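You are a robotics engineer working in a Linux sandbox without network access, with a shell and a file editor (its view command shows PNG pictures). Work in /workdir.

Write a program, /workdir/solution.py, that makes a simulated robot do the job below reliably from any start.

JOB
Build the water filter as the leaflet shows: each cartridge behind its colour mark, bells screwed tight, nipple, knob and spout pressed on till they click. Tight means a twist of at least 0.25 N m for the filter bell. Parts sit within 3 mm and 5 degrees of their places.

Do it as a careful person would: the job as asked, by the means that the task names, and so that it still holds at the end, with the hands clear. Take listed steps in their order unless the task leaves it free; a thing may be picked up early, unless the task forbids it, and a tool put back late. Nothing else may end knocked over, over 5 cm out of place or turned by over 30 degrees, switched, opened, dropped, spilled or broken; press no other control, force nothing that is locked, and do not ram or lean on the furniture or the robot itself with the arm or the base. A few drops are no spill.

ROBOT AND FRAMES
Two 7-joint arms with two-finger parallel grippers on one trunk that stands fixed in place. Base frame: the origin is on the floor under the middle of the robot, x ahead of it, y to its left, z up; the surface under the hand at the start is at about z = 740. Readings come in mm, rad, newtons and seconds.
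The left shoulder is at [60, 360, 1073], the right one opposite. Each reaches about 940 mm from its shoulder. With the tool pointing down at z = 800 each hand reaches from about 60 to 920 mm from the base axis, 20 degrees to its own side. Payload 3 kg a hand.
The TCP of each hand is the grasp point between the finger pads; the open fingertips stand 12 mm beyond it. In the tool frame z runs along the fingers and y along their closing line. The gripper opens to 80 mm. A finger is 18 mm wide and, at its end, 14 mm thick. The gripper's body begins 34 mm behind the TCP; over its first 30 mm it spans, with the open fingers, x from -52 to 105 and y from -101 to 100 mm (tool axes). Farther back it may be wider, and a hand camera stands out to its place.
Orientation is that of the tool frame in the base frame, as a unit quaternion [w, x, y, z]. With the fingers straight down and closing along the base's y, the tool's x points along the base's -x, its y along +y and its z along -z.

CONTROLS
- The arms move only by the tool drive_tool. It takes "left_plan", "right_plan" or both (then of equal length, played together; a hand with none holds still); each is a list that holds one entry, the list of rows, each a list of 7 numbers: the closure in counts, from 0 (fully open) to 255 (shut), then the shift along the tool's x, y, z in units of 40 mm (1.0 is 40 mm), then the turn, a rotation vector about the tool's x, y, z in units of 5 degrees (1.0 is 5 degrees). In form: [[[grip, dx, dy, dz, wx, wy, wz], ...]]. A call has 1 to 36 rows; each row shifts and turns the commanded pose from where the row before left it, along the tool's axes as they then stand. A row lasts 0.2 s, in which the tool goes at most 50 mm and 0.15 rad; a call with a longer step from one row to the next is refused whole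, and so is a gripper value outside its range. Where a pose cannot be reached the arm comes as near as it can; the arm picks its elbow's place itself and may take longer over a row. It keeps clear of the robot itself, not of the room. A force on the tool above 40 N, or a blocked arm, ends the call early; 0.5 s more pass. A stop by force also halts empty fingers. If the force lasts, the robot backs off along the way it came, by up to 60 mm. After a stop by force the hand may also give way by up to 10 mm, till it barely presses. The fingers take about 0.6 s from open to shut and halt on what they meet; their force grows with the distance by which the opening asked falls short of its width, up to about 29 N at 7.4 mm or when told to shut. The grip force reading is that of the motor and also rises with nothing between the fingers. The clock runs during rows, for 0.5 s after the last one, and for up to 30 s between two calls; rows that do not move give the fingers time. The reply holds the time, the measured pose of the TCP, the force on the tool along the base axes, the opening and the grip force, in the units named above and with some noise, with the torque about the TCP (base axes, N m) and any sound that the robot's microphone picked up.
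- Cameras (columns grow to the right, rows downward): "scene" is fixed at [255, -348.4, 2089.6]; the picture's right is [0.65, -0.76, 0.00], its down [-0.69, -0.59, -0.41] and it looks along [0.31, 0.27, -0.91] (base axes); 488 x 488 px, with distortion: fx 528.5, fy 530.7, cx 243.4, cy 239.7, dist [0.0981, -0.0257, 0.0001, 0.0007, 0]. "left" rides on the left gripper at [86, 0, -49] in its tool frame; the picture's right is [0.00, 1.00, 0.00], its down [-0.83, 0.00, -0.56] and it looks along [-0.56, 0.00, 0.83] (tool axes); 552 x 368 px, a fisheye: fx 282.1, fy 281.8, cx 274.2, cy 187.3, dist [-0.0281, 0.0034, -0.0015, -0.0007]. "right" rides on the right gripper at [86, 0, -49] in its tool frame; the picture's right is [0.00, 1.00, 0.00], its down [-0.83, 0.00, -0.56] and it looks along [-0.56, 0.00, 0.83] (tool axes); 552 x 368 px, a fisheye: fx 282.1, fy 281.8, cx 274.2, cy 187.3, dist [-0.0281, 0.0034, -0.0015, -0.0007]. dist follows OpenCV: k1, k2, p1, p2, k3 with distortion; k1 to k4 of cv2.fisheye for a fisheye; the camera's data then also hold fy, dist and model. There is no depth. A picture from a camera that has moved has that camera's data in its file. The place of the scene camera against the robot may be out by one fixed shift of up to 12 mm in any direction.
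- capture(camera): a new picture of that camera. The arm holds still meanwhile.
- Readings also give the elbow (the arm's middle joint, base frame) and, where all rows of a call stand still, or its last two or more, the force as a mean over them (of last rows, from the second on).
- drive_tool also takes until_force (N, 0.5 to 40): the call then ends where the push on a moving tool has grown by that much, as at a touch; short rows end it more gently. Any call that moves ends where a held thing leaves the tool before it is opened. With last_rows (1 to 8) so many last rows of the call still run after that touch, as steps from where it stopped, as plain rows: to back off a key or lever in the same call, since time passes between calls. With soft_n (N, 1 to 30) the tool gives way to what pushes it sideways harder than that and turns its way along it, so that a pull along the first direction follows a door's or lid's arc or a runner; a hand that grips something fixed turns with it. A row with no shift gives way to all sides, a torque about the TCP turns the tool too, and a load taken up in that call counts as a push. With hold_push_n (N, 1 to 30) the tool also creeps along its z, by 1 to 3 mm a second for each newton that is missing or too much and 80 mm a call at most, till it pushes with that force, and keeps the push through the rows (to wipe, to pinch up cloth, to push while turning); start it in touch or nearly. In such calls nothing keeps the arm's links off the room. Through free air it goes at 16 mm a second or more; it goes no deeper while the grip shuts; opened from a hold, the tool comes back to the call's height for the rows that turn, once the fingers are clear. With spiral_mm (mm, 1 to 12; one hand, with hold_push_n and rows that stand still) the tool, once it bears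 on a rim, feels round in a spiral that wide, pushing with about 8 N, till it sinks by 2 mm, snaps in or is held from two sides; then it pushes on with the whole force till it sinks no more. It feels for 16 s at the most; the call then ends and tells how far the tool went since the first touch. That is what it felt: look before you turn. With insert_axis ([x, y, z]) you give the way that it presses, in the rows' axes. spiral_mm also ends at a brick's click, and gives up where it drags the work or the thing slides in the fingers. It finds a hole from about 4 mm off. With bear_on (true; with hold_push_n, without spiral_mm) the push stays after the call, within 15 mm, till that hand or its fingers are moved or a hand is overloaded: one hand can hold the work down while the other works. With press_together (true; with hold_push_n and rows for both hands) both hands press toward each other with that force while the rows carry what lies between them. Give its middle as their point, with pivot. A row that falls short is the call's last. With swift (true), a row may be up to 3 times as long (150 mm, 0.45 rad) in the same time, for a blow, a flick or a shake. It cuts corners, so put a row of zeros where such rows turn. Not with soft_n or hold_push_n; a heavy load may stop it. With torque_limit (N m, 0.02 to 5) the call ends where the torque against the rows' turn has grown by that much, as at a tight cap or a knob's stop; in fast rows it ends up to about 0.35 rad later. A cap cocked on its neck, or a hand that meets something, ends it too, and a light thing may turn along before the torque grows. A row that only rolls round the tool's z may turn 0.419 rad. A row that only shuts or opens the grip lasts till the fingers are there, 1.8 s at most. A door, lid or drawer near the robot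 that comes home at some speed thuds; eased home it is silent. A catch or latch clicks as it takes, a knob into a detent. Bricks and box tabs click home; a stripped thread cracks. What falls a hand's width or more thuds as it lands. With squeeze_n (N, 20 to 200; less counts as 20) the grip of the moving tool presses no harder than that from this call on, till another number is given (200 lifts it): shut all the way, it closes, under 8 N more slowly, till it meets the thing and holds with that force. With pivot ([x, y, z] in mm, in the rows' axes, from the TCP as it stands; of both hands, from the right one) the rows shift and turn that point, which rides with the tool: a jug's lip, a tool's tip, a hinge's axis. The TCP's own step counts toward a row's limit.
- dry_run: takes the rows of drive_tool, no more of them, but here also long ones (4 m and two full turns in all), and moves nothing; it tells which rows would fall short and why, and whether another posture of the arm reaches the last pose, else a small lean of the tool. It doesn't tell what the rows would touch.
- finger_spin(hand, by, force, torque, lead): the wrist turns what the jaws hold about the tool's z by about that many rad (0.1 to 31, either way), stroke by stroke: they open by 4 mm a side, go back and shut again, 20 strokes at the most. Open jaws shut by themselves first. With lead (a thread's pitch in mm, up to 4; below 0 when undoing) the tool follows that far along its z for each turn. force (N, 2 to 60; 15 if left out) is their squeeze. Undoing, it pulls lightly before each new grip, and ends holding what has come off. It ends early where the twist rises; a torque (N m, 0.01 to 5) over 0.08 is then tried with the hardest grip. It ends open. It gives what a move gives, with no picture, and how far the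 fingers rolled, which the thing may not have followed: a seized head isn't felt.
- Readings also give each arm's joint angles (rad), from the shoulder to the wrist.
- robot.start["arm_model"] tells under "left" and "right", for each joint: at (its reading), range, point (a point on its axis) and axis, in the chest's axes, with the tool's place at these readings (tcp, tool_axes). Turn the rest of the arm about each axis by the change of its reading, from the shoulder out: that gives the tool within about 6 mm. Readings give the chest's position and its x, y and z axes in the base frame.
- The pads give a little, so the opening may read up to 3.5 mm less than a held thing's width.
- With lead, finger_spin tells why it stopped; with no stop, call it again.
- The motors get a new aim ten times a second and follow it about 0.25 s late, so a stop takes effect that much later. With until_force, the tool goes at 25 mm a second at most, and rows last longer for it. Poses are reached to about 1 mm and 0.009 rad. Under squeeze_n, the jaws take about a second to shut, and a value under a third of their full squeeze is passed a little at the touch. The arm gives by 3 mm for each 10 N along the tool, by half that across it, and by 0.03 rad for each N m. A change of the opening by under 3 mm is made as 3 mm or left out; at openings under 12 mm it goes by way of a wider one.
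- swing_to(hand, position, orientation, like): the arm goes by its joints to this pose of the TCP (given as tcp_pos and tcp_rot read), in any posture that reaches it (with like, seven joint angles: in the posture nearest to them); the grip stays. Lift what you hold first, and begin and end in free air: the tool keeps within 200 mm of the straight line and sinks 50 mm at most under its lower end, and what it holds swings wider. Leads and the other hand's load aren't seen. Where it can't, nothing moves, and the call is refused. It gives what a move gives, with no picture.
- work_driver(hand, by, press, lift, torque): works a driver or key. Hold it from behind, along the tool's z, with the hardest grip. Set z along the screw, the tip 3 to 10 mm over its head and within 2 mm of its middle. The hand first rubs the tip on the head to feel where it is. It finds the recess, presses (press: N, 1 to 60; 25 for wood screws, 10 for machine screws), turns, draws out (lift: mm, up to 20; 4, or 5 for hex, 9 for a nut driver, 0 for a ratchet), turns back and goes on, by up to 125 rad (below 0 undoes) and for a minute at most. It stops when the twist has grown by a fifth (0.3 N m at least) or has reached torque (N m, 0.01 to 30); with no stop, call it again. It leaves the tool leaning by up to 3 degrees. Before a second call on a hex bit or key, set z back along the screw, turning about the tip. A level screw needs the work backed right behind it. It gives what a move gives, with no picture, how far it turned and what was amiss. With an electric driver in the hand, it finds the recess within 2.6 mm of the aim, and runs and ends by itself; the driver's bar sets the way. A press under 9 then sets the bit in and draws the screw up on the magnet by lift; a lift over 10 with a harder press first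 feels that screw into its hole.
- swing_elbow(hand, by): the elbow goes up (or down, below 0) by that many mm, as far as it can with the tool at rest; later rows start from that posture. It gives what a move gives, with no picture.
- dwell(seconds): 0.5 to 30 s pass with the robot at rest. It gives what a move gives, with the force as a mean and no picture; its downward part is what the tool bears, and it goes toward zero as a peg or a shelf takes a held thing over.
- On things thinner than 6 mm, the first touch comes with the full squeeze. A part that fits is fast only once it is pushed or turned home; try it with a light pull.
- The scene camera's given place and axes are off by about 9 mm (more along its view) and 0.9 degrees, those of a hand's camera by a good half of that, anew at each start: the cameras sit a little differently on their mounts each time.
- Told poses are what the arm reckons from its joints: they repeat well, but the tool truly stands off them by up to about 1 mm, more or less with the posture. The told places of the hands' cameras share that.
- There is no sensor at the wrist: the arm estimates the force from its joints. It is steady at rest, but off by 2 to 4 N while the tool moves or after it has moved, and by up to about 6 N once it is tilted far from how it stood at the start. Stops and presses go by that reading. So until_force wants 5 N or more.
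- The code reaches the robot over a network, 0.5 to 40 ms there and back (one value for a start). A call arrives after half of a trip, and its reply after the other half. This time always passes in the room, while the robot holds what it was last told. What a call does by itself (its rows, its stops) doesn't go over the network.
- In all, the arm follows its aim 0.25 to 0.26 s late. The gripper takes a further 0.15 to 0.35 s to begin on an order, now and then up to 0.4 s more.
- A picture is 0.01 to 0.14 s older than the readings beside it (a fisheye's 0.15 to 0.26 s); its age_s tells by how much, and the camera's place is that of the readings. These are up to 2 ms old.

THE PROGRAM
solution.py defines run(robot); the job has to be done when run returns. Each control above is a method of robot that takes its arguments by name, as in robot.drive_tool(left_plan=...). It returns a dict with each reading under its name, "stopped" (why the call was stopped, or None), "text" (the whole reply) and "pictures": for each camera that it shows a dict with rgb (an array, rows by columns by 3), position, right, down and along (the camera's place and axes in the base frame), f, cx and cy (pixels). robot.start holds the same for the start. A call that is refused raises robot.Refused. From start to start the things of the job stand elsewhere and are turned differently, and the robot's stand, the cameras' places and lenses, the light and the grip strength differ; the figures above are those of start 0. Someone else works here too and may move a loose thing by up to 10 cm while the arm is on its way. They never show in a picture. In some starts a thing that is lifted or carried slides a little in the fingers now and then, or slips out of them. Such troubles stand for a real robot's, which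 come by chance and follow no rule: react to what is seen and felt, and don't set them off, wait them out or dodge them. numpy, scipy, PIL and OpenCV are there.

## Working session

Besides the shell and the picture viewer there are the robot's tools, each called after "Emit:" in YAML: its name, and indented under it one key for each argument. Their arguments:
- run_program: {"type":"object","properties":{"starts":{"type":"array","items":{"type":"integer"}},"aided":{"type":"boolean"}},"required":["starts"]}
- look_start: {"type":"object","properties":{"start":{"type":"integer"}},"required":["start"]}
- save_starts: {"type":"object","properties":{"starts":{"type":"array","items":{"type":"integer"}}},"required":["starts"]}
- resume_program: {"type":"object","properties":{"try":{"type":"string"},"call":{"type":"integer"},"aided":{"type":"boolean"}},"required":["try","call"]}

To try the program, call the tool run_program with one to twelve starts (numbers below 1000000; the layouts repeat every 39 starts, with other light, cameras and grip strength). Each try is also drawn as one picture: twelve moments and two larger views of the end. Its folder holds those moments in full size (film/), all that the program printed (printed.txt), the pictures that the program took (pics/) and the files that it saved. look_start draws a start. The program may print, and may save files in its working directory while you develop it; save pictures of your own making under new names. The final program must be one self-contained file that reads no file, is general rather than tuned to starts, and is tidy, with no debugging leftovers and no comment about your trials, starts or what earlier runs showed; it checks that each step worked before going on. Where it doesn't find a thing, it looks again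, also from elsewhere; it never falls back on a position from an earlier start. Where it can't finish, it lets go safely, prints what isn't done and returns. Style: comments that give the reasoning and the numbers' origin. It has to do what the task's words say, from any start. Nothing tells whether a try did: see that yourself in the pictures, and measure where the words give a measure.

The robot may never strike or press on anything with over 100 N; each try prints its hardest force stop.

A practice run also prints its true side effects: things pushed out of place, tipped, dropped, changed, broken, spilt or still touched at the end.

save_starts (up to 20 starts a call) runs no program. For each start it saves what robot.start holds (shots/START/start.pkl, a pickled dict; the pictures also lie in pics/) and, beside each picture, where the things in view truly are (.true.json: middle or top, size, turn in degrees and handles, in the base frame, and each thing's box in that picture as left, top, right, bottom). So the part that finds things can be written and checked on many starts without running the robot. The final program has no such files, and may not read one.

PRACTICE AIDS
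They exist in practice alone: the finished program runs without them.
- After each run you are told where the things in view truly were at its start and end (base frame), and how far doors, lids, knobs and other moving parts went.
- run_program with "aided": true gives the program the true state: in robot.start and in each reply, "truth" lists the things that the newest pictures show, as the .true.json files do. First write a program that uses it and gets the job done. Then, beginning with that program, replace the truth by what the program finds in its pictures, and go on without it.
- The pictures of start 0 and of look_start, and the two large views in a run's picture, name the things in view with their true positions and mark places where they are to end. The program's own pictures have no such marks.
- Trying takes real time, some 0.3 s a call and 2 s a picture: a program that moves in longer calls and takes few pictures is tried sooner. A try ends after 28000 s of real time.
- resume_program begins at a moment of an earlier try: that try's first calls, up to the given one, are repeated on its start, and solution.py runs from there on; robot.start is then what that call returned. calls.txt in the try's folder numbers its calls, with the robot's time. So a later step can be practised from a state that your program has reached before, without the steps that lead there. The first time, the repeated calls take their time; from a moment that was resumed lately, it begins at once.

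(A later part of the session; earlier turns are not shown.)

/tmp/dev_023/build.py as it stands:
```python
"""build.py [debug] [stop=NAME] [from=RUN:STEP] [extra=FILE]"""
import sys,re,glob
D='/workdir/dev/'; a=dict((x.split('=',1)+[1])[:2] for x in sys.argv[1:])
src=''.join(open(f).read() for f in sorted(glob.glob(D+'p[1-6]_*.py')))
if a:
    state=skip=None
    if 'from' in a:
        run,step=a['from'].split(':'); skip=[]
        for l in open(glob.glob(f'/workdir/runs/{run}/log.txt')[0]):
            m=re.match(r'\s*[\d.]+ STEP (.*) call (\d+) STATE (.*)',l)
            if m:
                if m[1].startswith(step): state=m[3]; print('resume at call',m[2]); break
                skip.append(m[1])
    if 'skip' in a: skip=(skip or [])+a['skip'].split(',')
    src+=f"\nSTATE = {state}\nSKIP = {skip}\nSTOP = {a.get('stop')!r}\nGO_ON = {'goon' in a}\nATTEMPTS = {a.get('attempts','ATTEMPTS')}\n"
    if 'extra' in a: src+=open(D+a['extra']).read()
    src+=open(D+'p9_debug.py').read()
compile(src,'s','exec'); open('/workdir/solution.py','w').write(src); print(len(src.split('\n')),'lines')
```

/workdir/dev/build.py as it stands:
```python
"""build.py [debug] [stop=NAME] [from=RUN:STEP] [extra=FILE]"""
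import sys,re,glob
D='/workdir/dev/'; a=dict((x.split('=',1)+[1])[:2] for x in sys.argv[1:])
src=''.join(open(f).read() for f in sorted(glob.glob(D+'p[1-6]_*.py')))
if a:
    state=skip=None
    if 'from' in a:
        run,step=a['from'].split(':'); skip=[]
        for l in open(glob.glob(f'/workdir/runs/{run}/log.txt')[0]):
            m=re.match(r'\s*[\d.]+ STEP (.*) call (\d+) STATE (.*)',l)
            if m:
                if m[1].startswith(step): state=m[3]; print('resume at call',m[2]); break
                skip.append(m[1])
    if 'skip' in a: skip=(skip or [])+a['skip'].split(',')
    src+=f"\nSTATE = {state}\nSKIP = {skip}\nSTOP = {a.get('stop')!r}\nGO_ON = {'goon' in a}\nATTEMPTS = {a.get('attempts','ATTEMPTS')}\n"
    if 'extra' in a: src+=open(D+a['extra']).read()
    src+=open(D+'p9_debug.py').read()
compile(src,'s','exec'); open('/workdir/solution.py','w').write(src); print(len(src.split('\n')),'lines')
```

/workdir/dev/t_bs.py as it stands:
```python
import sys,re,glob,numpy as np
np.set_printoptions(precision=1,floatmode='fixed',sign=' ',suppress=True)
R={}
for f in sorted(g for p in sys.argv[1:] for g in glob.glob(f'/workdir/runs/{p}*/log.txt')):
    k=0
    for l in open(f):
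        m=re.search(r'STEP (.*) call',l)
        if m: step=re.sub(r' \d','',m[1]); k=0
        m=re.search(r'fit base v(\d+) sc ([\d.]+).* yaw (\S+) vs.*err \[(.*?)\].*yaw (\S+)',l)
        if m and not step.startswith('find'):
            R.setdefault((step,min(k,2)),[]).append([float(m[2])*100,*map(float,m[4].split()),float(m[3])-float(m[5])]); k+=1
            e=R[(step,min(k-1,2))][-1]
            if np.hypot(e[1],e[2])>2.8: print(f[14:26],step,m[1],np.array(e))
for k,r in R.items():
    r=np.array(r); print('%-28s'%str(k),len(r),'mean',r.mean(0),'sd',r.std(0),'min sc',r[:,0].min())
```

```bash
cd /workdir; sed -n '331,$p' dev/p6_job.py; cat dev/p9_debug.py
```

```text
        """The finger inside the ring cannot pass the neck's rim, so the ring is let go level,
        with the fingertips just over the rim, and drops round the neck."""
        if self.left_there(hand, RING, at, DECK) is None:
            self.bring(hand, RING, at)
            hand.lower(raised(hand.aim, RING.entry + 4 - self.foot(hand)), force=6, step=2)
            hand.grip(12.5)     # any wider and the inner finger would push on the spigot
        self.seat_ring(self.nearer(at), at)
        self.mounted[RING, at] = DECK

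    def seat_ring(self, hand, at):
        """A dropped ring may wedge askew. The fingertips, astride the neck, push it down; it gives
        only if one of them is near its high side, so the hand turns by 60 degrees between pushes.
        They come within 2 mm of their goal on a ring that lies flat, and stay 9 above it otherwise."""
        self.take_turn(hand)
        heading = hand.heading_to(self.spot(at))
        tilt = hand.tilt_to_reach(self.spot(at), (TABLE + DECK + 15, CLEAR + 15))
        self.look_over(hand, at, CLEAR + 15)
        hand.grip(51)
        for roll in (90, 30, -30):
            goal = frame(self.spot(at) + (0, 0, 14), aiming(heading, tilt, roll))
            if headroom(goal, 51, self.posts_round(self.spot(at))) > 3:
                hand.move(at_height(goal, max(hand.aim[2, 3], goal[2, 3] + 100)))
                hand.move(raised(goal, 26))
                hand.lower(goal, force=10, step=2)
                flat = hand.pose[2, 3] < goal[2, 3] + 5.5
                hand.move(raised(hand.aim, 100))
                if flat and sits(self.inspect(hand, RING, at, DECK), 4, 8):
                    return
        raise Trouble("the ring does not lie flat round the neck")

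    def set_on(self, hand, part, at, foot):
        """Lowers a cartridge or a bell till it stands, with its foot at that height."""
        off = self.left_there(hand, part, at, foot)
        if not sits(off):
            if off is not None:
                self.pick(hand, part, at, None, self.place_of(at, foot) @ off)
            self.bring(hand, part, at)
            hand.lower(raised(hand.aim, foot - 5 - self.foot(hand)), force=6, step=3)
            if self.foot(hand) > foot + 4:
                raise Trouble(f"the {part.name} stopped on the rim")
            hand.grip(part.opening)
            if not sits(self.inspect(hand, part, at, foot)):
                raise Trouble(f"the {part.name} does not stand in its place")
        self.mounted[part, at] = foot

    def screw(self, at):
        """Screws a bell down. The thread has a pitch of 3.5 mm and takes about two turns. 0.4 N m
        leaves a good margin over the 0.25 asked for, and does not yet swing the loose base round."""
        hand = self.nearer(at)
        self.take_turn(hand)
        self.look_over(hand, at, CLEAR + 40)
        hand.grip(BELL.opening)
        goal = at_height(frame(self.spot(at), aiming(hand.heading_to(self.spot(at)), 0)), TABLE + THREAD + BELL.hold + 13)
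        hand.move(raised(goal, 35))
        if hand.lower(goal):
            raise Trouble("the hand met something on its way to the bell")
        roll = hand.roll
        for _ in range(2):      # a call gives up after a minute, which is just about enough
            reply = hand.note(self.robot.finger_spin(hand=hand.side, by=22, force=20, torque=0.4, lead=3.5))
            if reply["stopped"]:
                break
        hand.aim = hand.pose
        hand.grip(BELL.opening)
        # The wrist is wound back the way it came, since the short way may run into its stop.
        above = raised(hand.aim, 50)
        hand.move(*(nudge(above, np.array([0, 0, 0, 0, 0, share * (roll - hand.roll)]), above[:3, 3]) for share in (0, 0.5, 1)))
        if "rose to the torque" not in reply["text"]:
            raise Trouble("the bell is not tight yet")
        self.mounted[BELL, at] = BELL.seat
        if not sits(self.inspect(hand, BELL, at, BELL.seat)):
            raise Trouble("the bell jammed before it was down")

    def press_on(self, hand, part, at):
        """Pushes a part home till it clicks."""
        if not self.snapped:
            off = self.left_there(hand, part, at, part.seat)
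            if off is not None:
                self.pick(hand, part, at, None, self.place_of(at, part.seat) @ off)
            self.bring(hand, part, at)
            hand.clicked, idle = False, hand.push
            hand.lower(raised(hand.aim, part.seat - 8 - self.foot(hand)), force=12, step=1.5)
            if not hand.clicked and self.foot(hand) > (part.entry + part.seat) / 2:
                hand.feel_for_hole()
            if not hand.clicked and self.foot(hand) > (part.entry + part.seat) / 2:
                raise Trouble(f"the {part.name} stopped on the rim")
            # The arm gives about 1 mm for 2 N, so 2 mm steps stay short of the robot's 40 N stop.
            for _ in range(22):
                if hand.clicked or hand.push - idle > 32:
                    break
                hand.drive(hand.rows_to(raised(hand.aim, -2), 5) + hand.still(3))
            hand.drive(hand.rows_to(at_height(hand.aim, hand.pose[2, 3] + 0.5), 5) + hand.still(1))
            if not hand.clicked:
                raise Trouble(f"the {part.name} did not click")
            self.snapped = True
            hand.grip(part.opening)
        self.take_turn(hand)
        if not sits(self.inspect(hand, part, at, part.seat, rise=1)):
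            raise Trouble(f"the {part.name} is not seen in its place")
        self.mounted[part, at] = part.seat

    # ------------------------------------------------------------ running

    def back_off(self):
        """Lifts the hands off whatever they may bear on."""
        for hand in self.kit:
            hand.aim = hand.pose
            if hand.aim[2, 3] < CLEAR + 15:
                hand.drive(hand.rows_to(raised(hand.aim, 30), 10) + hand.still(2))

    def put_back(self, hand):
        """Sets a held part down where it was taken from, and opens the fingers."""
        for part in self.kit[hand]:
            if hand.holds(part):
                goal = self.source @ self.grasp
                hand.travel(raised(goal, 30), (at_height(self.source, CLEAR) @ self.grasp)[2, 3])
                hand.lower(goal, force=6, step=3)
                hand.grip(part.opening)
                hand.move(raised(hand.aim, 25), step=15)

    def attempt(self, name, action):
        """Tries a step till it has worked. Each attempt starts from what is seen and felt then."""
        self.delivered = self.snapped = False
        for self.failures in range(ATTEMPTS):
            try:
                action()
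                return True
            except (Trouble, self.robot.Refused) as trouble:
                print(f"{name}: {trouble}")
                self.back_off()
        return False


def sits(off, rise=3, lean=5):
    """Is a part at its place, going by its pose in the frame of that place?"""
    if off is None:
        return False
    return gap(off[:3, 3], (0, 0)) < 3 and off[2, 3] < rise and lean_of(off) < lean and abs(yaw_of(off)) < 5


def run(robot):
    job = Job(robot)
    steps = list(job.steps())
    for i, (name, action) in enumerate(steps):
        if not job.attempt(name, action):
            print("Not done:", ", ".join(step[0] for step in steps[i:]))
            break
    else:
        print("The filter is built.")
    for hand in job.kit:
        job.attempt(f"clearing the {hand.side} hand", lambda: (job.put_back(hand), hand.park()))


# ================================================================ DEBUG (development only)
import pickle, time, traceback
np.set_printoptions(suppress=True, precision=2, linewidth=220)
_LOG = open("log.txt", "w"); _T = [0.0]; _N = [0]; _FITS = []; _VIEWS = {}; _JOB = []
def log(*a):
    _LOG.write("%6.1f " % _T[0] + " ".join(str(x) for x in a) + "\n"); _LOG.flush()
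_print = print
def print(*a):
    log("PRINT", *a); _print("%.0f" % _T[0], " ".join(str(x) for x in a)[:110])
_note = Hand.note
def note(self, r):
    _note(self, r); _T[0] = r["time_s"]; h = self.side
    extra = [l[:230] for l in r["text"].split("\n") if l and not l.startswith(("left_", "right_", "left joints", "right joints", "chest", "time", "stops so"))]
    aim = getattr(self, "aim", self.pose)
    log("  #%d" % _N[0], h[0], self.pose[:3, 3], "hd%.0f tl%.0f" % (np.degrees(np.arctan2(-self.pose[0, 1], self.pose[1, 1])), 180 - lean_of(self.pose)),
        "e", self.pose[:3, 3] - aim[:3, 3], rotvec_of(self.pose @ inverse(aim)), "F", r.get(h + "_mean force", r[h + "_wrist_force"]), "o", self.opening, "g", r[h + "_grasp_force"], extra or "")
    return r
Hand.note = note
class Spy:
    def __init__(s, robot): s.r = robot; s.start = robot.start; s.Refused = robot.Refused; s.last = None
    def __getattr__(s, n):
        def f(**k):
            _N[0] += 1; s.last = getattr(s.r, n)(**k); return s.last
        return f
_look = Hand.look
def look(self):
    v = _look(self); r = self.robot.last; v.n = _N[0]; v.truth = r.get("truth") or []
    pic = dict(r["pictures"][self.side]); pic["rgb"] = cv2.imencode(".jpg", pic["rgb"], [1, 98])[1]
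    _VIEWS[v.n] = dict(pic=pic, tool=v.tool, opening=v.opening, mount=self.mount, side=self.side, truth=v.truth, t=_T[0]); return v
Hand.look = look
_NAMES = {BASE.drums[0]: "base", CARTRIDGES["white"].shape.drums[0]: "cartridge", **{p.shape.drums[0]: p.name.split()[-1] for p in (RING, BELL, KNOB, NIPPLE, SPOUT)}}
_fit = fit
def fit(views, shape, pose, slack, pivot=(0, 0, 0), expected=None):
    s = _fit(views, shape, pose, slack, pivot, expected); v = views[-1]
    name = _NAMES[shape.drums[0]]
    c = apply(s.pose, {"ring": (0, 0, 2), "cartridge": (0, 0, 48), "bell": (0, 0, 60), "knob": (0, 0, 11), "base": (0, 0, 29), "nipple": (0, 0, 24), "spout": (29, 0, 72)}[name])
    T = sorted((t for t in v.truth if name in t["name"]), key=lambda t: np.linalg.norm(c - t["centre"]))
    e = inverse(pose if expected is None else expected) @ s.pose
    log("     fit", name, "v%d" % v.n, "sc %.2f" % s.score, s.pose[:3, 3], "lean", s.pose[:2, 2] * 57.3, "yaw %.1f" % yaw_of(s.pose), "vs exp", e[:3, 3], rotvec_of(e),
        *(("| err", c - T[0]["centre"], "tilt", T[0]["tilt"], "yaw", T[0]["yaw"]) if T else ()))
    _FITS.append(dict(n=v.n, name=name, shape=([tuple(d) for d in shape.drums], shape.lines, shape.tube), pose=s.pose, guess=pose, expected=expected, score=s.score,
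                      front=[(([tuple(d) for d in o.drums], o.lines, o.tube), p) for o, p in v.in_front if o is not shape]))
    return s
_attempt = Job.attempt
def attempt(self, name, action):
    if SKIP and name.startswith(tuple(SKIP)): return True
    if STOP and name.startswith(STOP): raise KeyboardInterrupt
    log("STEP", name, "call", _N[0], "STATE", repr(dict(base=self.base if self.base is None else self.base.round(5).tolist(), mounts=[h.mount.round(5).tolist() for h in self.kit],
        trays=[self.trays[h].round(1).tolist() for h in self.kit if h in self.trays], marks=self.marks, stock=[[(p.name, q.round(3).tolist()) for p, q in self.stock.get(h, [])] for h in self.kit], mounted=[(p.name, at, z) for (p, at), z in self.mounted.items()], closure=[h.closure for h in self.kit])))
    return _attempt(self, name, action) or GO_ON
Job.attempt = attempt
_init = Job.__init__
def init(self, robot):
    _init(self, robot)
    if STATE:
        self.base = np.array(STATE["base"]); self.base_lost = False; self.marks = STATE["marks"]; P = {p.name: p for k in self.kit.values() for p in k}; self.mounted = {(P[m[0]], m[1]): m[2] if len(m) > 2 else P[m[0]].seat for m in STATE["mounted"]}
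        for h, st in zip(self.kit, STATE["stock"]): self.stock[h] = [({p.name: p for p in self.kit[h]}[n], np.array(q)) for n, q in st]
        for h, m, t, c in zip(self.kit, STATE["mounts"], STATE["trays"], STATE["closure"]): h.mount = np.array(m); self.trays[h] = np.array(t); h.closure = c
Job.__init__ = init
_run = run
def run(robot):
    spy = Spy(robot)
    if STATE: spy.start = robot.dwell(seconds=0.5)
    try: _run(spy)
    except KeyboardInterrupt: pass
    except Exception: log(traceback.format_exc()); _print(traceback.format_exc()[-600:])
    pickle.dump(dict(views=_VIEWS, fits=_FITS), open("debug.pkl", "wb")); _print("end %.0f s, %d calls" % (_T[0], _N[0]))
```

```bash
cd /workdir; python3 dev/build.py debug; python3 dev/t_bs.py 027 2>&1 | tail -30; python3 dev/t_pick.py 027 2>&1 | tail -30
```

```text
1166 lines
027_start103 nipple 280 [74.0 -2.0  2.5 -0.2  0.4]
027_start103 cartridge 123 [83.0 -0.7  3.2 -0.2  0.4]
('seal ring', 0)             36 mean [ 81.1   0.2   0.9   0.0   0.1] sd [ 3.4  0.7  0.8  0.3  0.4] min sc 74.0
('seal ring', 1)             36 mean [ 71.5   0.4   0.8   0.3   0.1] sd [ 5.8  0.6  0.7  0.3  0.3] min sc 54.0
('seal ring', 2)             73 mean [87.2 -0.0  0.4  0.2  0.1] sd [ 2.2  0.8  0.6  0.3  0.4] min sc 83.0
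('cartridge', 0)             36 mean [88.5 -0.2  1.1  0.1  0.1] sd [ 3.0  0.7  0.7  0.2  0.5] min sc 82.0
('cartridge', 1)             36 mean [ 87.1   0.2   0.8   0.2   0.1] sd [ 4.7  0.7  0.6  0.3  0.4] min sc 72.0
('cartridge', 2)             36 mean [88.4 -0.1  0.8  0.0  0.1] sd [ 3.1  0.7  0.6  0.2  0.4] min sc 81.0
('setting on bell', 0)       36 mean [83.9 -0.7 -0.1 -0.1  0.1] sd [ 3.2  0.8  0.7  0.2  0.5] min sc 75.0
('setting on bell', 1)       36 mean [81.7 -0.3  0.1 -0.1  0.1] sd [ 4.1  0.7  0.7  0.3  0.4] min sc 64.0
('setting on bell', 2)       36 mean [83.2 -0.4  0.1 -0.0  0.1] sd [ 2.5  0.8  0.6  0.2  0.4] min sc 78.0
('screwing bell tight', 0)   36 mean [82.7 -0.2  0.3  0.2  0.1] sd [ 1.7  0.9  0.7  0.2  0.4] min sc 79.0
('screwing bell tight', 1)   36 mean [83.9 -0.4  0.2  0.0  0.1] sd [ 2.4  0.7  0.6  0.2  0.4] min sc 79.0
('nipple', 0)                12 mean [77.2 -0.5  1.5 -0.1  0.3] sd [ 1.3  0.9  0.6  0.1  0.3] min sc 74.0
('nipple', 1)                12 mean [65.2  0.2  1.0 -0.1  0.2] sd [ 1.8  0.8  0.5  0.2  0.3] min sc 61.0
('nipple', 2)                12 mean [77.2  0.9  0.9 -0.2  0.2] sd [ 1.7  0.8  0.4  0.1  0.3] min sc 75.0
('knob', 0)                  12 mean [78.7 -0.1  0.3 -0.2  0.2] sd [ 2.2  0.5  0.5  0.1  0.4] min sc 75.0
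('knob', 1)                  12 mean [71.7 -0.2  0.4 -0.3  0.2] sd [ 3.3  0.6  0.6  0.1  0.4] min sc 66.0
('knob', 2)                  12 mean [77.8 -0.2  0.5 -0.3  0.1] sd [ 1.6  0.5  0.5  0.1  0.4] min sc 75.0
('spout', 0)                 12 mean [74.2 -0.6 -0.1 -0.0 -0.2] sd [ 3.0  1.1  0.6  0.1  0.6] min sc 68.0
('spout', 1)                 12 mean [70.9 -0.6  0.2 -0.1  0.0] sd [ 3.1  0.4  0.6  0.2  0.5] min sc 64.0
('spout', 2)                 12 mean [74.0 -0.6  0.2 -0.1  0.2] sd [ 1.6  0.6  0.7  0.2  0.4] min sc 72.0
cartridge 36
   survey hit mean [-2.2  1.0] sd [ 1.3  1.1] max [ 4.5  4.5  4.6  5.1]
   survey fit mean [-1.5  0.9] sd [ 0.9  0.7] max [ 3.1  3.2  3.4  3.7]
   close mean [ 0.7  0.7] sd [ 0.7  0.4] max [ 1.8  1.9  1.9  2.0]
   at grasp mean [ 0.6  0.9] sd [ 0.6  0.5] max [ 1.7  1.7  1.7  1.8]
   scores low [array([ 48,  50,  53,  54,  57,  58]), array([ 70,  74,  74,  75,  76,  77]), array([ 72,  74,  75,  76,  77,  77])] median [ 88  83  81]
bell 37
   survey hit mean [-0.8  0.2] sd [ 1.2  1.0] max [ 2.8  3.2  4.0  4.4]
   survey fit mean [-0.5  0.5] sd [ 0.9  1.0] max [ 2.1  2.6  2.9  3.2]
   close mean [-0.3  0.3] sd [ 0.5  0.4] max [ 1.3  1.3  1.4  1.4]
   at grasp mean [-0.3  0.3] sd [ 0.6  0.4] max [ 1.4  1.4  1.5  1.7]
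   scores low [array([ 79,  80,  80,  81,  81,  81]), array([ 76,  76,  76,  77,  77,  77]), array([ 75,  76,  76,  77,  77,  78])] median [ 84  80  79]
nipple 12
   survey hit mean [-1.3  0.5] sd [ 3.3  1.6] max [ 1.9  2.2  8.5  9.6]
   survey fit mean [-1.2  0.9] sd [ 3.1  1.1] max [ 1.6  2.0  8.1  9.0]
   close mean [-0.1  0.5] sd [ 0.5  1.0] max [ 0.9  1.8  2.0  2.7]
   at grasp mean [ 1.3  0.5] sd [ 1.0  0.8] max [ 2.1  2.3  2.3  2.9]
   scores low [array([ 57,  60,  60,  67,  67,  69]), array([ 59,  60,  61,  67,  67,  68]), array([ 66,  68,  69,  70,  70,  72])] median [ 69  69  72]
knob 13
   survey hit mean [-1.1  1.4] sd [ 0.9  1.2] max [ 2.4  2.9  3.0  3.6]
   survey fit mean [-0.4  0.9] sd [ 0.8  0.7] max [ 1.7  1.7  2.0  2.0]
   close mean [ 0.1  0.1] sd [ 0.5  0.4] max [ 0.8  0.8  0.8  1.3]
   at grasp mean [ 1.0  0.2] sd [ 0.7  0.6] max [ 1.9  1.9  2.1  2.1]
   scores low [array([ 71,  73,  73,  75,  77,  77]), array([ 86,  87,  87,  87,  87,  87]), array([-5, 87, 87, 88, 89, 90])] median [ 79  88  91]
spout 12
   survey hit mean [-0.1  0.4] sd [ 0.6  0.7] max [ 1.0  1.1  1.5  1.7]
   survey fit mean [-0.2  0.1] sd [ 0.5  0.5] max [ 1.0  1.1  1.1  1.1]
   close mean [ 0.0  0.7] sd [ 0.4  0.3] max [ 1.0  1.0  1.0  1.1]
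   at grasp mean [-0.1  0.8] sd [ 0.4  0.4] max [ 1.1  1.3  1.3  1.3]
   scores low [array([ 69,  71,  72,  72,  73,  73]), array([ 77,  77,  78,  79,  79,  79]), array([ 80,  81,  82,  82,  83,  83])] median [ 73  80  83]
```

Emit:
run_program:
  starts: [1041,1042,1043,1044,1045,1046,1047,1048,1049,1050,1051,1052]
  aided: true

```text
start 1041: the program ran to its end; ended at 750 s after 357 calls; force stops 0; side effects: none; picture: runs/028_start1041/film.png
truly, at the start (base frame, mm): filter base middle [722.0, 75.0, 769.0], turned -94.0 degrees; seal ring middle [662.0, 491.0, 754.0], turned -102.0 degrees; sediment cartridge middle [828.0, 365.0, 792.0], turned -102.0 degrees; seal ring middle [644.0, 404.0, 754.0], turned -102.0 degrees; carbon cartridge middle [810.0, 279.0, 792.0], turned -102.0 degrees; seal ring middle [626.0, 318.0, 754.0], turned -102.0 degrees; ceramic cartridge middle [846.0, 451.0, 792.0], turned -102.0 degrees; filter bell middle [808.0, -151.0, 804.0], turned -94.0 degrees; filter bell middle [802.0, -239.0, 804.0], turned -94.0 degrees; filter bell middle [795.0, -327.0, 804.0], turned -94.0 degrees; hose nipple middle [725.0, 316.0, 770.0], turned -102.0 degrees; swan spout middle [643.0, -280.0, 817.0], turned -4.0 degrees; tap knob middle [632.0, -157.0, 755.0], turned -94.0 degrees; baking tray middle [717.0, -233.0, 749.0], turned -94.0 degrees; aluminium tray middle [740.0, 384.0, 749.0], turned -102.0 degrees
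truly, at the end (base frame, mm): filter base middle [722.0, 76.0, 769.0], turned -96.0 degrees; seal ring middle [738.0, -12.0, 776.0], turned -113.0 degrees; sediment cartridge middle [754.0, 159.0, 822.0], turned -135.0 degrees; seal ring middle [746.0, 74.0, 776.0], turned -132.0 degrees; carbon cartridge middle [746.0, 73.0, 822.0], turned -149.0 degrees; seal ring middle [754.0, 158.0, 776.0], turned -92.0 degrees; ceramic cartridge middle [738.0, -12.0, 822.0], turned -143.0 degrees; filter bell middle [737.0, -12.0, 838.0], turned -87.0 degrees; filter bell middle [754.0, 159.0, 838.0], turned -108.0 degrees; filter bell middle [746.0, 73.0, 838.0], turned -76.0 degrees; hose nipple middle [690.0, 191.0, 800.0], turned -113.0 degrees; swan spout middle [639.0, -28.0, 848.0], turned -96.0 degrees; tap knob middle [675.0, 37.0, 791.0], turned -82.0 degrees; aluminium tray middle [740.0, 384.0, 749.0], turned -102.0 degrees; baking tray middle [717.0, -233.0, 749.0], turned -94.0 degrees
746 The filter is built.
end 750 s, 357 calls

start 1042: the program ran to its end; ended at 758 s after 350 calls; force stops 0; side effects: none; picture: runs/028_start1042/film.png
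truly, at the start (base frame, mm): filter base middle [646.0, -25.0, 769.0], turned -87.0 degrees; seal ring middle [583.0, 403.0, 754.0], turned -99.0 degrees; sediment cartridge middle [756.0, 287.0, 792.0], turned -99.0 degrees; seal ring middle [570.0, 316.0, 754.0], turned -99.0 degrees; carbon cartridge middle [742.0, 200.0, 792.0], turned -99.0 degrees; seal ring middle [556.0, 229.0, 754.0], turned -99.0 degrees; ceramic cartridge middle [769.0, 374.0, 792.0], turned -99.0 degrees; filter bell middle [765.0, -263.0, 804.0], turned -93.0 degrees; filter bell middle [761.0, -351.0, 804.0], turned -93.0 degrees; filter bell middle [756.0, -439.0, 804.0], turned -93.0 degrees; hose nipple middle [656.0, 232.0, 770.0], turned -99.0 degrees; swan spout middle [603.0, -394.0, 817.0], turned -3.0 degrees; tap knob middle [590.0, -272.0, 755.0], turned -93.0 degrees; aluminium tray middle [667.0, 301.0, 749.0], turned -99.0 degrees; baking tray middle [676.0, -346.0, 749.0], turned -93.0 degrees
truly, at the end (base frame, mm): filter base middle [646.0, -25.0, 769.0], turned -89.0 degrees; seal ring middle [671.0, -110.0, 776.0], turned -127.0 degrees; sediment cartridge middle [669.0, 61.0, 822.0], turned -121.0 degrees; seal ring middle [669.0, 61.0, 776.0], turned -122.0 degrees; carbon cartridge middle [670.0, -25.0, 822.0], turned -99.0 degrees; seal ring middle [669.0, -25.0, 776.0], turned -116.0 degrees; ceramic cartridge middle [671.0, -110.0, 822.0], turned -154.0 degrees; filter bell middle [671.0, -111.0, 838.0], turned -79.0 degrees; filter bell middle [669.0, 61.0, 838.0], turned -90.0 degrees; filter bell middle [670.0, -25.0, 838.0], turned -65.0 degrees; hose nipple middle [601.0, 86.0, 800.0], turned -113.0 degrees; swan spout middle [575.0, -137.0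, 848.0], turned -91.0 degrees; tap knob middle [604.0, -69.0, 791.0], turned -75.0 degrees; aluminium tray middle [667.0, 301.0, 749.0], turned -99.0 degrees; baking tray middle [676.0, -346.0, 749.0], turned -93.0 degrees
755 The filter is built.
end 758 s, 350 calls

start 1043: the program ran to its end; ended at 725 s after 348 calls; force stops 0; side effects: none; picture: runs/028_start1043/film.png
truly, at the start (base frame, mm): filter base middle [714.0, 26.0, 769.0], turned -94.0 degrees; seal ring middle [662.0, 440.0, 754.0], turned -102.0 degrees; sediment cartridge middle [828.0, 315.0, 792.0], turned -102.0 degrees; seal ring middle [644.0, 354.0, 754.0], turned -102.0 degrees; carbon cartridge middle [810.0, 229.0, 792.0], turned -102.0 degrees; seal ring middle [626.0, 268.0, 754.0], turned -102.0 degrees; ceramic cartridge middle [846.0, 401.0, 792.0], turned -102.0 degrees; filter bell middle [793.0, -212.0, 804.0], turned -87.0 degrees; filter bell middle [797.0, -300.0, 804.0], turned -87.0 degrees; filter bell middle [802.0, -388.0, 804.0], turned -87.0 degrees; hose nipple middle [725.0, 265.0, 770.0], turned -102.0 degrees; swan spout middle [645.0, -360.0, 817.0], turned 3.0 degrees; tap knob middle [619.0, -239.0, 755.0], turned -87.0 degrees; baking tray middle [712.0, -305.0, 749.0], turned -87.0 degrees; aluminium tray middle [740.0, 334.0, 749.0], turned -102.0 degrees
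truly, at the end (base frame, mm): filter base middle [714.0, 26.0, 769.0], turned -96.0 degrees; seal ring middle [730.0, -61.0, 776.0], turned -121.0 degrees; sediment cartridge middle [746.0, 109.0, 822.0], turned -130.0 degrees; seal ring middle [738.0, 23.0, 776.0], turned -135.0 degrees; carbon cartridge middle [738.0, 24.0, 822.0], turned -144.0 degrees; seal ring middle [746.0, 109.0, 776.0], turned -94.0 degrees; ceramic cartridge middle [729.0, -62.0, 822.0], turned -148.0 degrees; filter bell middle [729.0, -62.0, 838.0], turned -82.0 degrees; filter bell middle [738.0, 24.0, 838.0], turned -94.0 degrees; filter bell middle [746.0, 109.0, 838.0], turned -33.0 degrees; hose nipple middle [682.0, 142.0, 800.0], turned -113.0 degrees; swan spout middle [631.0, -78.0, 848.0], turned -96.0 degrees; tap knob middle [667.0, -13.0, 791.0], turned -85.0 degrees; baking tray middle [712.0, -305.0, 749.0], turned -87.0 degrees; aluminium tray middle [740.0, 334.0, 749.0], turned -102.0 degrees
722 The filter is built.
end 726 s, 348 calls

start 1044: the program ran to its end; ended at 743 s after 346 calls; force stops 0; side effects: none; picture: runs/028_start1044/film.png
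truly, at the start (base frame, mm): filter base middle [636.0, -72.0, 769.0], turned -89.0 degrees; seal ring middle [612.0, 340.0, 754.0], turned -102.0 degrees; sediment cartridge middle [778.0, 215.0, 792.0], turned -102.0 degrees; seal ring middle [594.0, 254.0, 754.0], turned -102.0 degrees; carbon cartridge middle [760.0, 129.0, 792.0], turned -102.0 degrees; seal ring middle [576.0, 168.0, 754.0], turned -102.0 degrees; ceramic cartridge middle [796.0, 301.0, 792.0], turned -102.0 degrees; filter bell middle [748.0, -303.0, 804.0], turned -86.0 degrees; filter bell middle [754.0, -391.0, 804.0], turned -86.0 degrees; filter bell middle [760.0, -478.0, 804.0], turned -86.0 degrees; hose nipple middle [675.0, 166.0, 770.0], turned -102.0 degrees; swan spout middle [603.0, -453.0, 817.0], turned 4.0 degrees; tap knob middle [575.0, -333.0, 755.0], turned -86.0 degrees; baking tray middle [669.0, -396.0, 749.0], turned -86.0 degrees; aluminium tray middle [690.0, 234.0, 749.0], turned -102.0 degrees
truly, at the end (base frame, mm): filter base middle [635.0, -72.0, 769.0], turned -91.0 degrees; seal ring middle [659.0, -72.0, 776.0], turned -125.0 degrees; sediment cartridge middle [660.0, 14.0, 822.0], turned -122.0 degrees; seal ring middle [659.0, 14.0, 776.0], turned -127.0 degrees; carbon cartridge middle [659.0, -72.0, 822.0], turned -101.0 degrees; seal ring middle [659.0, -157.0, 776.0], turned -135.0 degrees; ceramic cartridge middle [659.0, -158.0, 822.0], turned -159.0 degrees; filter bell middle [658.0, -158.0, 838.0], turned -67.0 degrees; filter bell middle [660.0, 14.0, 838.0], turned -40.0 degrees; filter bell middle [659.0, -72.0, 838.0], turned -54.0 degrees; hose nipple middle [593.0, 41.0, 800.0], turned -116.0 degrees; swan spout middle [562.0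, -182.0, 848.0], turned -92.0 degrees; tap knob middle [592.0, -114.0, 791.0], turned -80.0 degrees; baking tray middle [669.0, -396.0, 749.0], turned -86.0 degrees; aluminium tray middle [690.0, 234.0, 749.0], turned -102.0 degrees
740 The filter is built.
end 743 s, 346 calls

start 1045: the program ran to its end; ended at 745 s after 342 calls; force stops 0; side effects: none; picture: runs/028_start1045/film.png
truly, at the start (base frame, mm): filter base middle [641.0, 70.0, 769.0], turned -90.0 degrees; seal ring middle [564.0, 497.0, 754.0], turned -88.0 degrees; sediment cartridge middle [756.0, 417.0, 792.0], turned -88.0 degrees; seal ring middle [568.0, 409.0, 754.0], turned -88.0 degrees; carbon cartridge middle [759.0, 329.0, 792.0], turned -88.0 degrees; seal ring middle [571.0, 321.0, 754.0], turned -88.0 degrees; ceramic cartridge middle [752.0, 505.0, 792.0], turned -88.0 degrees; filter bell middle [753.0, -162.0, 804.0], turned -94.0 degrees; filter bell middle [747.0, -250.0, 804.0], turned -94.0 degrees; filter bell middle [741.0, -338.0, 804.0], turned -94.0 degrees; hose nipple middle [668.0, 343.0, 770.0], turned -88.0 degrees; swan spout middle [589.0, -291.0, 817.0], turned -4.0 degrees; tap knob middle [577.0, -168.0, 755.0], turned -94.0 degrees; aluminium tray middle [666.0, 413.0, 749.0], turned -88.0 degrees; baking tray middle [662.0, -244.0, 749.0], turned -94.0 degrees; filter leaflet middle [946.0, 93.0, 873.0], turned -89.0 degrees
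truly, at the end (base frame, mm): filter base middle [641.0, 71.0, 769.0], turned -92.0 degrees; seal ring middle [662.0, -15.0, 776.0], turned -121.0 degrees; sediment cartridge middle [668.0, 156.0, 822.0], turned -123.0 degrees; seal ring middle [665.0, 70.0, 776.0], turned -125.0 degrees; carbon cartridge middle [665.0, 70.0, 822.0], turned -94.0 degrees; seal ring middle [668.0, 156.0, 776.0], turned -110.0 degrees; ceramic cartridge middle [662.0, -16.0, 822.0], turned -143.0 degrees; filter bell middle [662.0, -16.0, 838.0], turned -90.0 degrees; filter bell middle [669.0, 156.0, 838.0], turned -84.0 degrees; filter bell middle [665.0, 70.0, 838.0], turned -71.0 degrees; hose nipple middle [603.0, 185.0, 800.0], turned -104.0 degrees; swan spout middle [565.0, -38.0, 848.0], turned -93.0 degrees; tap knob middle [596.0, 30.0, 791.0], turned -78.0 degrees; aluminium tray middle [666.0, 413.0, 749.0], turned -88.0 degrees; baking tray middle [662.0, -244.0, 749.0], turned -94.0 degrees
742 The filter is built.
end 745 s, 342 calls

start 1046: the program ran to its end; ended at 749 s after 349 calls; force stops 0; side effects: none; picture: runs/028_start1046/film.png
truly, at the start (base frame, mm): filter base middle [660.0, -120.0, 769.0], turned -90.0 degrees; seal ring middle [612.0, 290.0, 754.0], turned -102.0 degrees; sediment cartridge middle [778.0, 165.0, 792.0], turned -102.0 degrees; seal ring middle [594.0, 204.0, 754.0], turned -102.0 degrees; carbon cartridge middle [760.0, 79.0, 792.0], turned -102.0 degrees; seal ring middle [576.0, 118.0, 754.0], turned -102.0 degrees; ceramic cartridge middle [796.0, 251.0, 792.0], turned -102.0 degrees; filter bell middle [751.0, -328.0, 804.0], turned -89.0 degrees; filter bell middle [752.0, -416.0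, 804.0], turned -89.0 degrees; filter bell middle [754.0, -504.0, 804.0], turned -89.0 degrees; hose nipple middle [675.0, 116.0, 770.0], turned -102.0 degrees; swan spout middle [598.0, -471.0, 817.0], turned 1.0 degrees; tap knob middle [576.0, -350.0, 755.0], turned -89.0 degrees; aluminium tray middle [690.0, 184.0, 749.0], turned -102.0 degrees; baking tray middle [667.0, -418.0, 749.0], turned -89.0 degrees; yellow t-shirt middle [810.0, 483.0, 766.0], its own corners (two of the hem, then the upper outer ends) [[775.0, 500.0, 742.0], [761.0, 481.0, 742.0], [809.0, 397.0, 741.0], [723.0, 580.0, 741.0]], the middle of its top edge [820.0, 537.0, 741.0], 24% lying open
truly, at the end (base frame, mm): filter base middle [662.0, -119.0, 769.0], turned -92.0 degrees; seal ring middle [688.0, -33.0, 776.0], turned -129.0 degrees; sediment cartridge middle [688.0, -35.0, 822.0], turned -120.0 degrees; seal ring middle [685.0, -120.0, 776.0], turned -126.0 degrees; carbon cartridge middle [685.0, -120.0, 822.0], turned -104.0 degrees; seal ring middle [683.0, -206.0, 776.0], turned -137.0 degrees; ceramic cartridge middle [683.0, -206.0, 822.0], turned -113.0 degrees; filter bell middle [688.0, -34.0, 838.0], turned -92.0 degrees; filter bell middle [683.0, -206.0, 838.0], turned -61.0 degrees; filter bell middle [686.0, -120.0, 838.0], turned -47.0 degrees; hose nipple middle [622.0, -6.0, 800.0], turned -114.0 degrees; swan spout middle [586.0, -228.0, 848.0], turned -93.0 degrees; tap knob middle [617.0, -161.0, 791.0], turned -81.0 degrees; baking tray middle [667.0, -418.0, 749.0], turned -89.0 degrees; aluminium tray middle [690.0, 184.0, 749.0], turned -102.0 degrees
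746 The filter is built.
end 748 s, 349 calls

start 1047: the program ran to its end; ended at 741 s after 354 calls; force stops 0; side effects: none; picture: runs/028_start1047/film.png
truly, at the start (base frame, mm): filter base middle [648.0, 23.0, 769.0], turned -88.0 degrees; seal ring middle [592.0, 454.0, 754.0], turned -97.0 degrees; sediment cartridge middle [768.0, 344.0, 792.0], turned -97.0 degrees; seal ring middle [582.0, 367.0, 754.0], turned -97.0 degrees; carbon cartridge middle [758.0, 257.0, 792.0], turned -97.0 degrees; seal ring middle [571.0, 279.0, 754.0], turned -97.0 degrees; ceramic cartridge middle [779.0, 431.0, 792.0], turned -97.0 degrees; filter bell middle [766.0, -194.0, 804.0], turned -88.0 degrees; filter bell middle [769.0, -282.0, 804.0], turned -88.0 degrees; filter bell middle [771.0, -370.0, 804.0], turned -88.0 degrees; hose nipple middle [670.0, 285.0, 770.0], turned -97.0 degrees; swan spout middle [615.0, -338.0, 817.0], turned 2.0 degrees; tap knob middle [592.0, -217.0, 755.0], turned -88.0 degrees; aluminium tray middle [679.0, 355.0, 749.0], turned -97.0 degrees; baking tray middle [684.0, -284.0, 749.0], turned -88.0 degrees
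truly, at the end (base frame, mm): filter base middle [648.0, 24.0, 769.0], turned -89.0 degrees; seal ring middle [673.0, -61.0, 776.0], turned -123.0 degrees; sediment cartridge middle [670.0, 110.0, 822.0], turned -124.0 degrees; seal ring middle [672.0, 25.0, 776.0], turned -125.0 degrees; carbon cartridge middle [672.0, 24.0, 822.0], turned -93.0 degrees; seal ring middle [670.0, 111.0, 776.0], turned -117.0 degrees; ceramic cartridge middle [674.0, -61.0, 822.0], turned -153.0 degrees; filter bell middle [673.0, -62.0, 838.0], turned -81.0 degrees; filter bell middle [671.0, 110.0, 838.0], turned -90.0 degrees; filter bell middle [672.0, 24.0, 838.0], turned -66.0 degrees; hose nipple middle [603.0, 135.0, 800.0], turned -113.0 degrees; swan spout middle [578.0, -88.0, 848.0], turned -90.0 degrees; tap knob middle [606.0, -20.0, 791.0], turned -78.0 degrees; aluminium tray middle [679.0, 355.0, 749.0], turned -97.0 degrees; baking tray middle [684.0, -284.0, 749.0], turned -88.0 degrees
738 The filter is built.
end 741 s, 354 calls

start 1048: the program ran to its end; ended at 731 s after 346 calls; force stops 0; side effects: none; picture: runs/028_start1048/film.png
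truly, at the start (base frame, mm): filter base middle [668.0, -27.0, 769.0], turned -88.0 degrees; seal ring middle [592.0, 396.0, 754.0], turned -99.0 degrees; sediment cartridge middle [764.0, 280.0, 792.0], turned -99.0 degrees; seal ring middle [578.0, 309.0, 754.0], turned -99.0 degrees; carbon cartridge middle [750.0, 193.0, 792.0], turned -99.0 degrees; seal ring middle [565.0, 223.0, 754.0], turned -99.0 degrees; ceramic cartridge middle [778.0, 367.0, 792.0], turned -99.0 degrees; filter bell middle [751.0, -249.0, 804.0], turned -84.0 degrees; filter bell middle [760.0, -336.0, 804.0], turned -84.0 degrees; filter bell middle [770.0, -424.0, 804.0], turned -84.0 degrees; hose nipple middle [664.0, 225.0, 770.0], turned -99.0 degrees; swan spout middle [612.0, -404.0, 817.0], turned 6.0 degrees; tap knob middle [579.0, -285.0, 755.0], turned -84.0 degrees; baking tray middle [676.0, -345.0, 749.0], turned -84.0 degrees; aluminium tray middle [675.0, 294.0, 749.0], turned -99.0 degrees
truly, at the end (base frame, mm): filter base middle [669.0, -27.0, 769.0], turned -89.0 degrees; seal ring middle [693.0, -112.0, 776.0], turned -129.0 degrees; sediment cartridge middle [692.0, 59.0, 822.0], turned -119.0 degrees; seal ring middle [691.0, 60.0, 776.0], turned -118.0 degrees; carbon cartridge middle [693.0, -27.0, 822.0], turned -97.0 degrees; seal ring middle [692.0, -26.0, 776.0], turned -120.0 degrees; ceramic cartridge middle [694.0, -112.0, 822.0], turned -151.0 degrees; filter bell middle [694.0, -112.0, 838.0], turned -68.0 degrees; filter bell middle [692.0, 60.0, 838.0], turned -33.0 degrees; filter bell middle [693.0, -26.0, 838.0], turned -57.0 degrees; hose nipple middle [624.0, 85.0, 800.0], turned -112.0 degrees; swan spout middle [598.0, -139.0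, 848.0], turned -90.0 degrees; tap knob middle [626.0, -70.0, 791.0], turned -79.0 degrees; baking tray middle [676.0, -345.0, 749.0], turned -84.0 degrees; aluminium tray middle [675.0, 294.0, 749.0], turned -99.0 degrees
728 The filter is built.
end 731 s, 346 calls

start 1049: the program ran to its end; ended at 763 s after 363 calls; force stops 0; side effects: none; picture: runs/028_start1049/film.png
truly, at the start (base frame, mm): filter base middle [710.0, 30.0, 769.0], turned -90.0 degrees; seal ring middle [642.0, 440.0, 754.0], turned -98.0 degrees; sediment cartridge middle [817.0, 327.0, 792.0], turned -98.0 degrees; seal ring middle [630.0, 352.0, 754.0], turned -98.0 degrees; carbon cartridge middle [805.0, 240.0, 792.0], turned -98.0 degrees; seal ring middle [619.0, 265.0, 754.0], turned -98.0 degrees; ceramic cartridge middle [828.0, 415.0, 792.0], turned -98.0 degrees; filter bell middle [809.0, -215.0, 804.0], turned -96.0 degrees; filter bell middle [799.0, -303.0, 804.0], turned -96.0 degrees; filter bell middle [790.0, -390.0, 804.0], turned -96.0 degrees; hose nipple middle [718.0, 270.0, 770.0], turned -98.0 degrees; swan spout middle [640.0, -338.0, 817.0], turned -6.0 degrees; tap knob middle [633.0, -214.0, 755.0], turned -96.0 degrees; aluminium tray middle [727.0, 339.0, 749.0], turned -98.0 degrees; baking tray middle [715.0, -294.0, 749.0], turned -96.0 degrees
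truly, at the end (base frame, mm): filter base middle [711.0, 31.0, 769.0], turned -92.0 degrees; seal ring middle [732.0, -56.0, 776.0], turned -126.0 degrees; sediment cartridge middle [737.0, 115.0, 822.0], turned -127.0 degrees; seal ring middle [736.0, 116.0, 776.0], turned -125.0 degrees; carbon cartridge middle [734.0, 30.0, 822.0], turned -136.0 degrees; seal ring middle [734.0, 31.0, 776.0], turned -113.0 degrees; ceramic cartridge middle [732.0, -56.0, 822.0], turned -150.0 degrees; filter bell middle [737.0, 116.0, 838.0], turned -93.0 degrees; filter bell middle [735.0, 30.0, 838.0], turned -93.0 degrees; filter bell middle [732.0, -56.0, 838.0], turned -76.0 degrees; hose nipple middle [671.0, 144.0, 800.0], turned -109.0 degrees; swan spout middle [635.0, -79.0, 848.0], turned -93.0 degrees; tap knob middle [666.0, -11.0, 791.0], turned -80.0 degrees; aluminium tray middle [727.0, 339.0, 749.0], turned -98.0 degrees; baking tray middle [715.0, -294.0, 749.0], turned -96.0 degrees
242 cartridge 2: the left hand was stopped in row 4 (left hand): the held thing left the tool; the commanded pose 
760 The filter is built.
end 763 s, 363 calls

start 1050: the program ran to its end; ended at 806 s after 379 calls; force stops 0; side effects: none; picture: runs/028_start1050/film.png
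truly, at the start (base frame, mm): filter base middle [664.0, -25.0, 769.0], turned -86.0 degrees; seal ring middle [612.0, 390.0, 754.0], turned -102.0 degrees; sediment cartridge middle [778.0, 265.0, 792.0], turned -102.0 degrees; seal ring middle [594.0, 304.0, 754.0], turned -102.0 degrees; carbon cartridge middle [760.0, 179.0, 792.0], turned -102.0 degrees; seal ring middle [576.0, 218.0, 754.0], turned -102.0 degrees; ceramic cartridge middle [796.0, 351.0, 792.0], turned -102.0 degrees; filter bell middle [769.0, -243.0, 804.0], turned -92.0 degrees; filter bell middle [766.0, -331.0, 804.0], turned -92.0 degrees; filter bell middle [763.0, -419.0, 804.0], turned -92.0 degrees; hose nipple middle [675.0, 216.0, 770.0], turned -102.0 degrees; swan spout middle [609.0, -378.0, 817.0], turned -2.0 degrees; tap knob middle [593.0, -256.0, 755.0], turned -92.0 degrees; aluminium tray middle [690.0, 284.0, 749.0], turned -102.0 degrees; baking tray middle [681.0, -329.0, 749.0], turned -92.0 degrees
truly, at the end (base frame, mm): filter base middle [665.0, -24.0, 769.0], turned -88.0 degrees; seal ring middle [692.0, -108.0, 776.0], turned -131.0 degrees; sediment cartridge middle [685.0, 63.0, 822.0], turned -121.0 degrees; seal ring middle [685.0, 62.0, 776.0], turned -124.0 degrees; carbon cartridge middle [689.0, -23.0, 822.0], turned -95.0 degrees; seal ring middle [689.0, -22.0, 776.0], turned -125.0 degrees; ceramic cartridge middle [692.0, -108.0, 822.0], turned -151.0 degrees; filter bell middle [692.0, -109.0, 838.0], turned -71.0 degrees; filter bell middle [686.0, 63.0, 838.0], turned -91.0 degrees; filter bell middle [689.0, -23.0, 838.0], turned -62.0 degrees; hose nipple middle [618.0, 86.0, 800.0], turned -117.0 degrees; swan spout middle [597.0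, -138.0, 848.0], turned -88.0 degrees; tap knob middle [624.0, -68.0, 791.0], turned -75.0 degrees; baking tray middle [681.0, -329.0, 749.0], turned -92.0 degrees; aluminium tray middle [690.0, 284.0, 749.0], turned -102.0 degrees
158 seal ring 2: the ring does not lie flat round the neck
561 setting on bell 3: the right hand was stopped in row 5 (right hand): the held thing left the tool; the command
803 The filter is built.
end 806 s, 379 calls

start 1051: the program ran to its end; ended at 762 s after 347 calls; force stops 0; side effects: none; picture: runs/028_start1051/film.png
truly, at the start (base frame, mm): filter base middle [695.0, -76.0, 769.0], turned -86.0 degrees; seal ring middle [644.0, 350.0, 754.0], turned -100.0 degrees; sediment cartridge middle [814.0, 232.0, 792.0], turned -100.0 degrees; seal ring middle [629.0, 263.0, 754.0], turned -100.0 degrees; carbon cartridge middle [799.0, 145.0, 792.0], turned -100.0 degrees; seal ring middle [614.0, 176.0, 754.0], turned -100.0 degrees; ceramic cartridge middle [829.0, 318.0, 792.0], turned -100.0 degrees; filter bell middle [821.0, -302.0, 804.0], turned -90.0 degrees; filter bell middle [821.0, -390.0, 804.0], turned -90.0 degrees; filter bell middle [821.0, -478.0, 804.0], turned -90.0 degrees; hose nipple middle [714.0, 178.0, 770.0], turned -100.0 degrees; swan spout middle [666.0, -441.0, 817.0], turned 0.0 degrees; tap knob middle [646.0, -319.0, 755.0], turned -90.0 degrees; aluminium tray middle [725.0, 247.0, 749.0], turned -100.0 degrees
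truly, at the end (base frame, mm): filter base middle [696.0, -75.0, 769.0], turned -88.0 degrees; seal ring middle [722.0, -160.0, 776.0], turned -135.0 degrees; sediment cartridge middle [717.0, 11.0, 822.0], turned -119.0 degrees; seal ring middle [717.0, 12.0, 776.0], turned -129.0 degrees; carbon cartridge middle [719.0, -75.0, 822.0], turned -98.0 degrees; seal ring middle [720.0, -75.0, 776.0], turned -129.0 degrees; ceramic cartridge middle [722.0, -160.0, 822.0], turned -112.0 degrees; filter bell middle [723.0, -160.0, 838.0], turned -74.0 degrees; filter bell middle [717.0, 12.0, 838.0], turned -44.0 degrees; filter bell middle [720.0, -74.0, 838.0], turned -56.0 degrees; hose nipple middle [649.0, 35.0, 800.0], turned -113.0 degrees; swan spout middle [628.0, -189.0, 848.0], turned -88.0 degrees; tap knob middle [654.0, -120.0, 791.0], turned -76.0 degrees; baking tray middle [736.0, -389.0, 749.0], turned -90.0 degrees; aluminium tray middle [725.0, 247.0, 749.0], turned -100.0 degrees
760 The filter is built.
end 762 s, 347 calls

start 1052: the program ran to its end; ended at 742 s after 345 calls; force stops 0; side effects: none; picture: runs/028_start1052/film.png
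truly, at the start (base frame, mm): filter base middle [666.0, -125.0, 769.0], turned -94.0 degrees; seal ring middle [611.0, 297.0, 754.0], turned -97.0 degrees; sediment cartridge middle [787.0, 186.0, 792.0], turned -97.0 degrees; seal ring middle [601.0, 209.0, 754.0], turned -97.0 degrees; carbon cartridge middle [776.0, 99.0, 792.0], turned -97.0 degrees; seal ring middle [590.0, 122.0, 754.0], turned -97.0 degrees; ceramic cartridge middle [798.0, 274.0, 792.0], turned -97.0 degrees; filter bell middle [775.0, -337.0, 804.0], turned -90.0 degrees; filter bell middle [775.0, -425.0, 804.0], turned -90.0 degrees; filter bell middle [775.0, -513.0, 804.0], turned -90.0 degrees; hose nipple middle [689.0, 128.0, 770.0], turned -97.0 degrees; swan spout middle [620.0, -477.0, 817.0], turned 0.0 degrees; tap knob middle [600.0, -355.0, 755.0], turned -90.0 degrees; baking tray middle [690.0, -425.0, 749.0], turned -90.0 degrees
truly, at the end (base frame, mm): filter base middle [666.0, -125.0, 769.0], turned -95.0 degrees; seal ring middle [690.0, -127.0, 776.0], turned -136.0 degrees; sediment cartridge middle [697.0, -42.0, 822.0], turned -116.0 degrees; seal ring middle [683.0, -212.0, 776.0], turned -135.0 degrees; carbon cartridge middle [690.0, -127.0, 822.0], turned -101.0 degrees; seal ring middle [698.0, -42.0, 776.0], turned -121.0 degrees; ceramic cartridge middle [683.0, -213.0, 822.0], turned -115.0 degrees; filter bell middle [683.0, -213.0, 838.0], turned -75.0 degrees; filter bell middle [697.0, -42.0, 838.0], turned -48.0 degrees; filter bell middle [690.0, -127.0, 838.0], turned -59.0 degrees; hose nipple middle [633.0, -10.0, 800.0], turned -110.0 degrees; swan spout middle [585.0, -231.0, 848.0], turned -95.0 degrees; tap knob middle [620.0, -165.0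, 791.0], turned -86.0 degrees; baking tray middle [690.0, -425.0, 749.0], turned -90.0 degrees; aluminium tray middle [698.0, 197.0, 749.0], turned -97.0 degrees
740 The filter is built.
end 742 s, 345 calls
```

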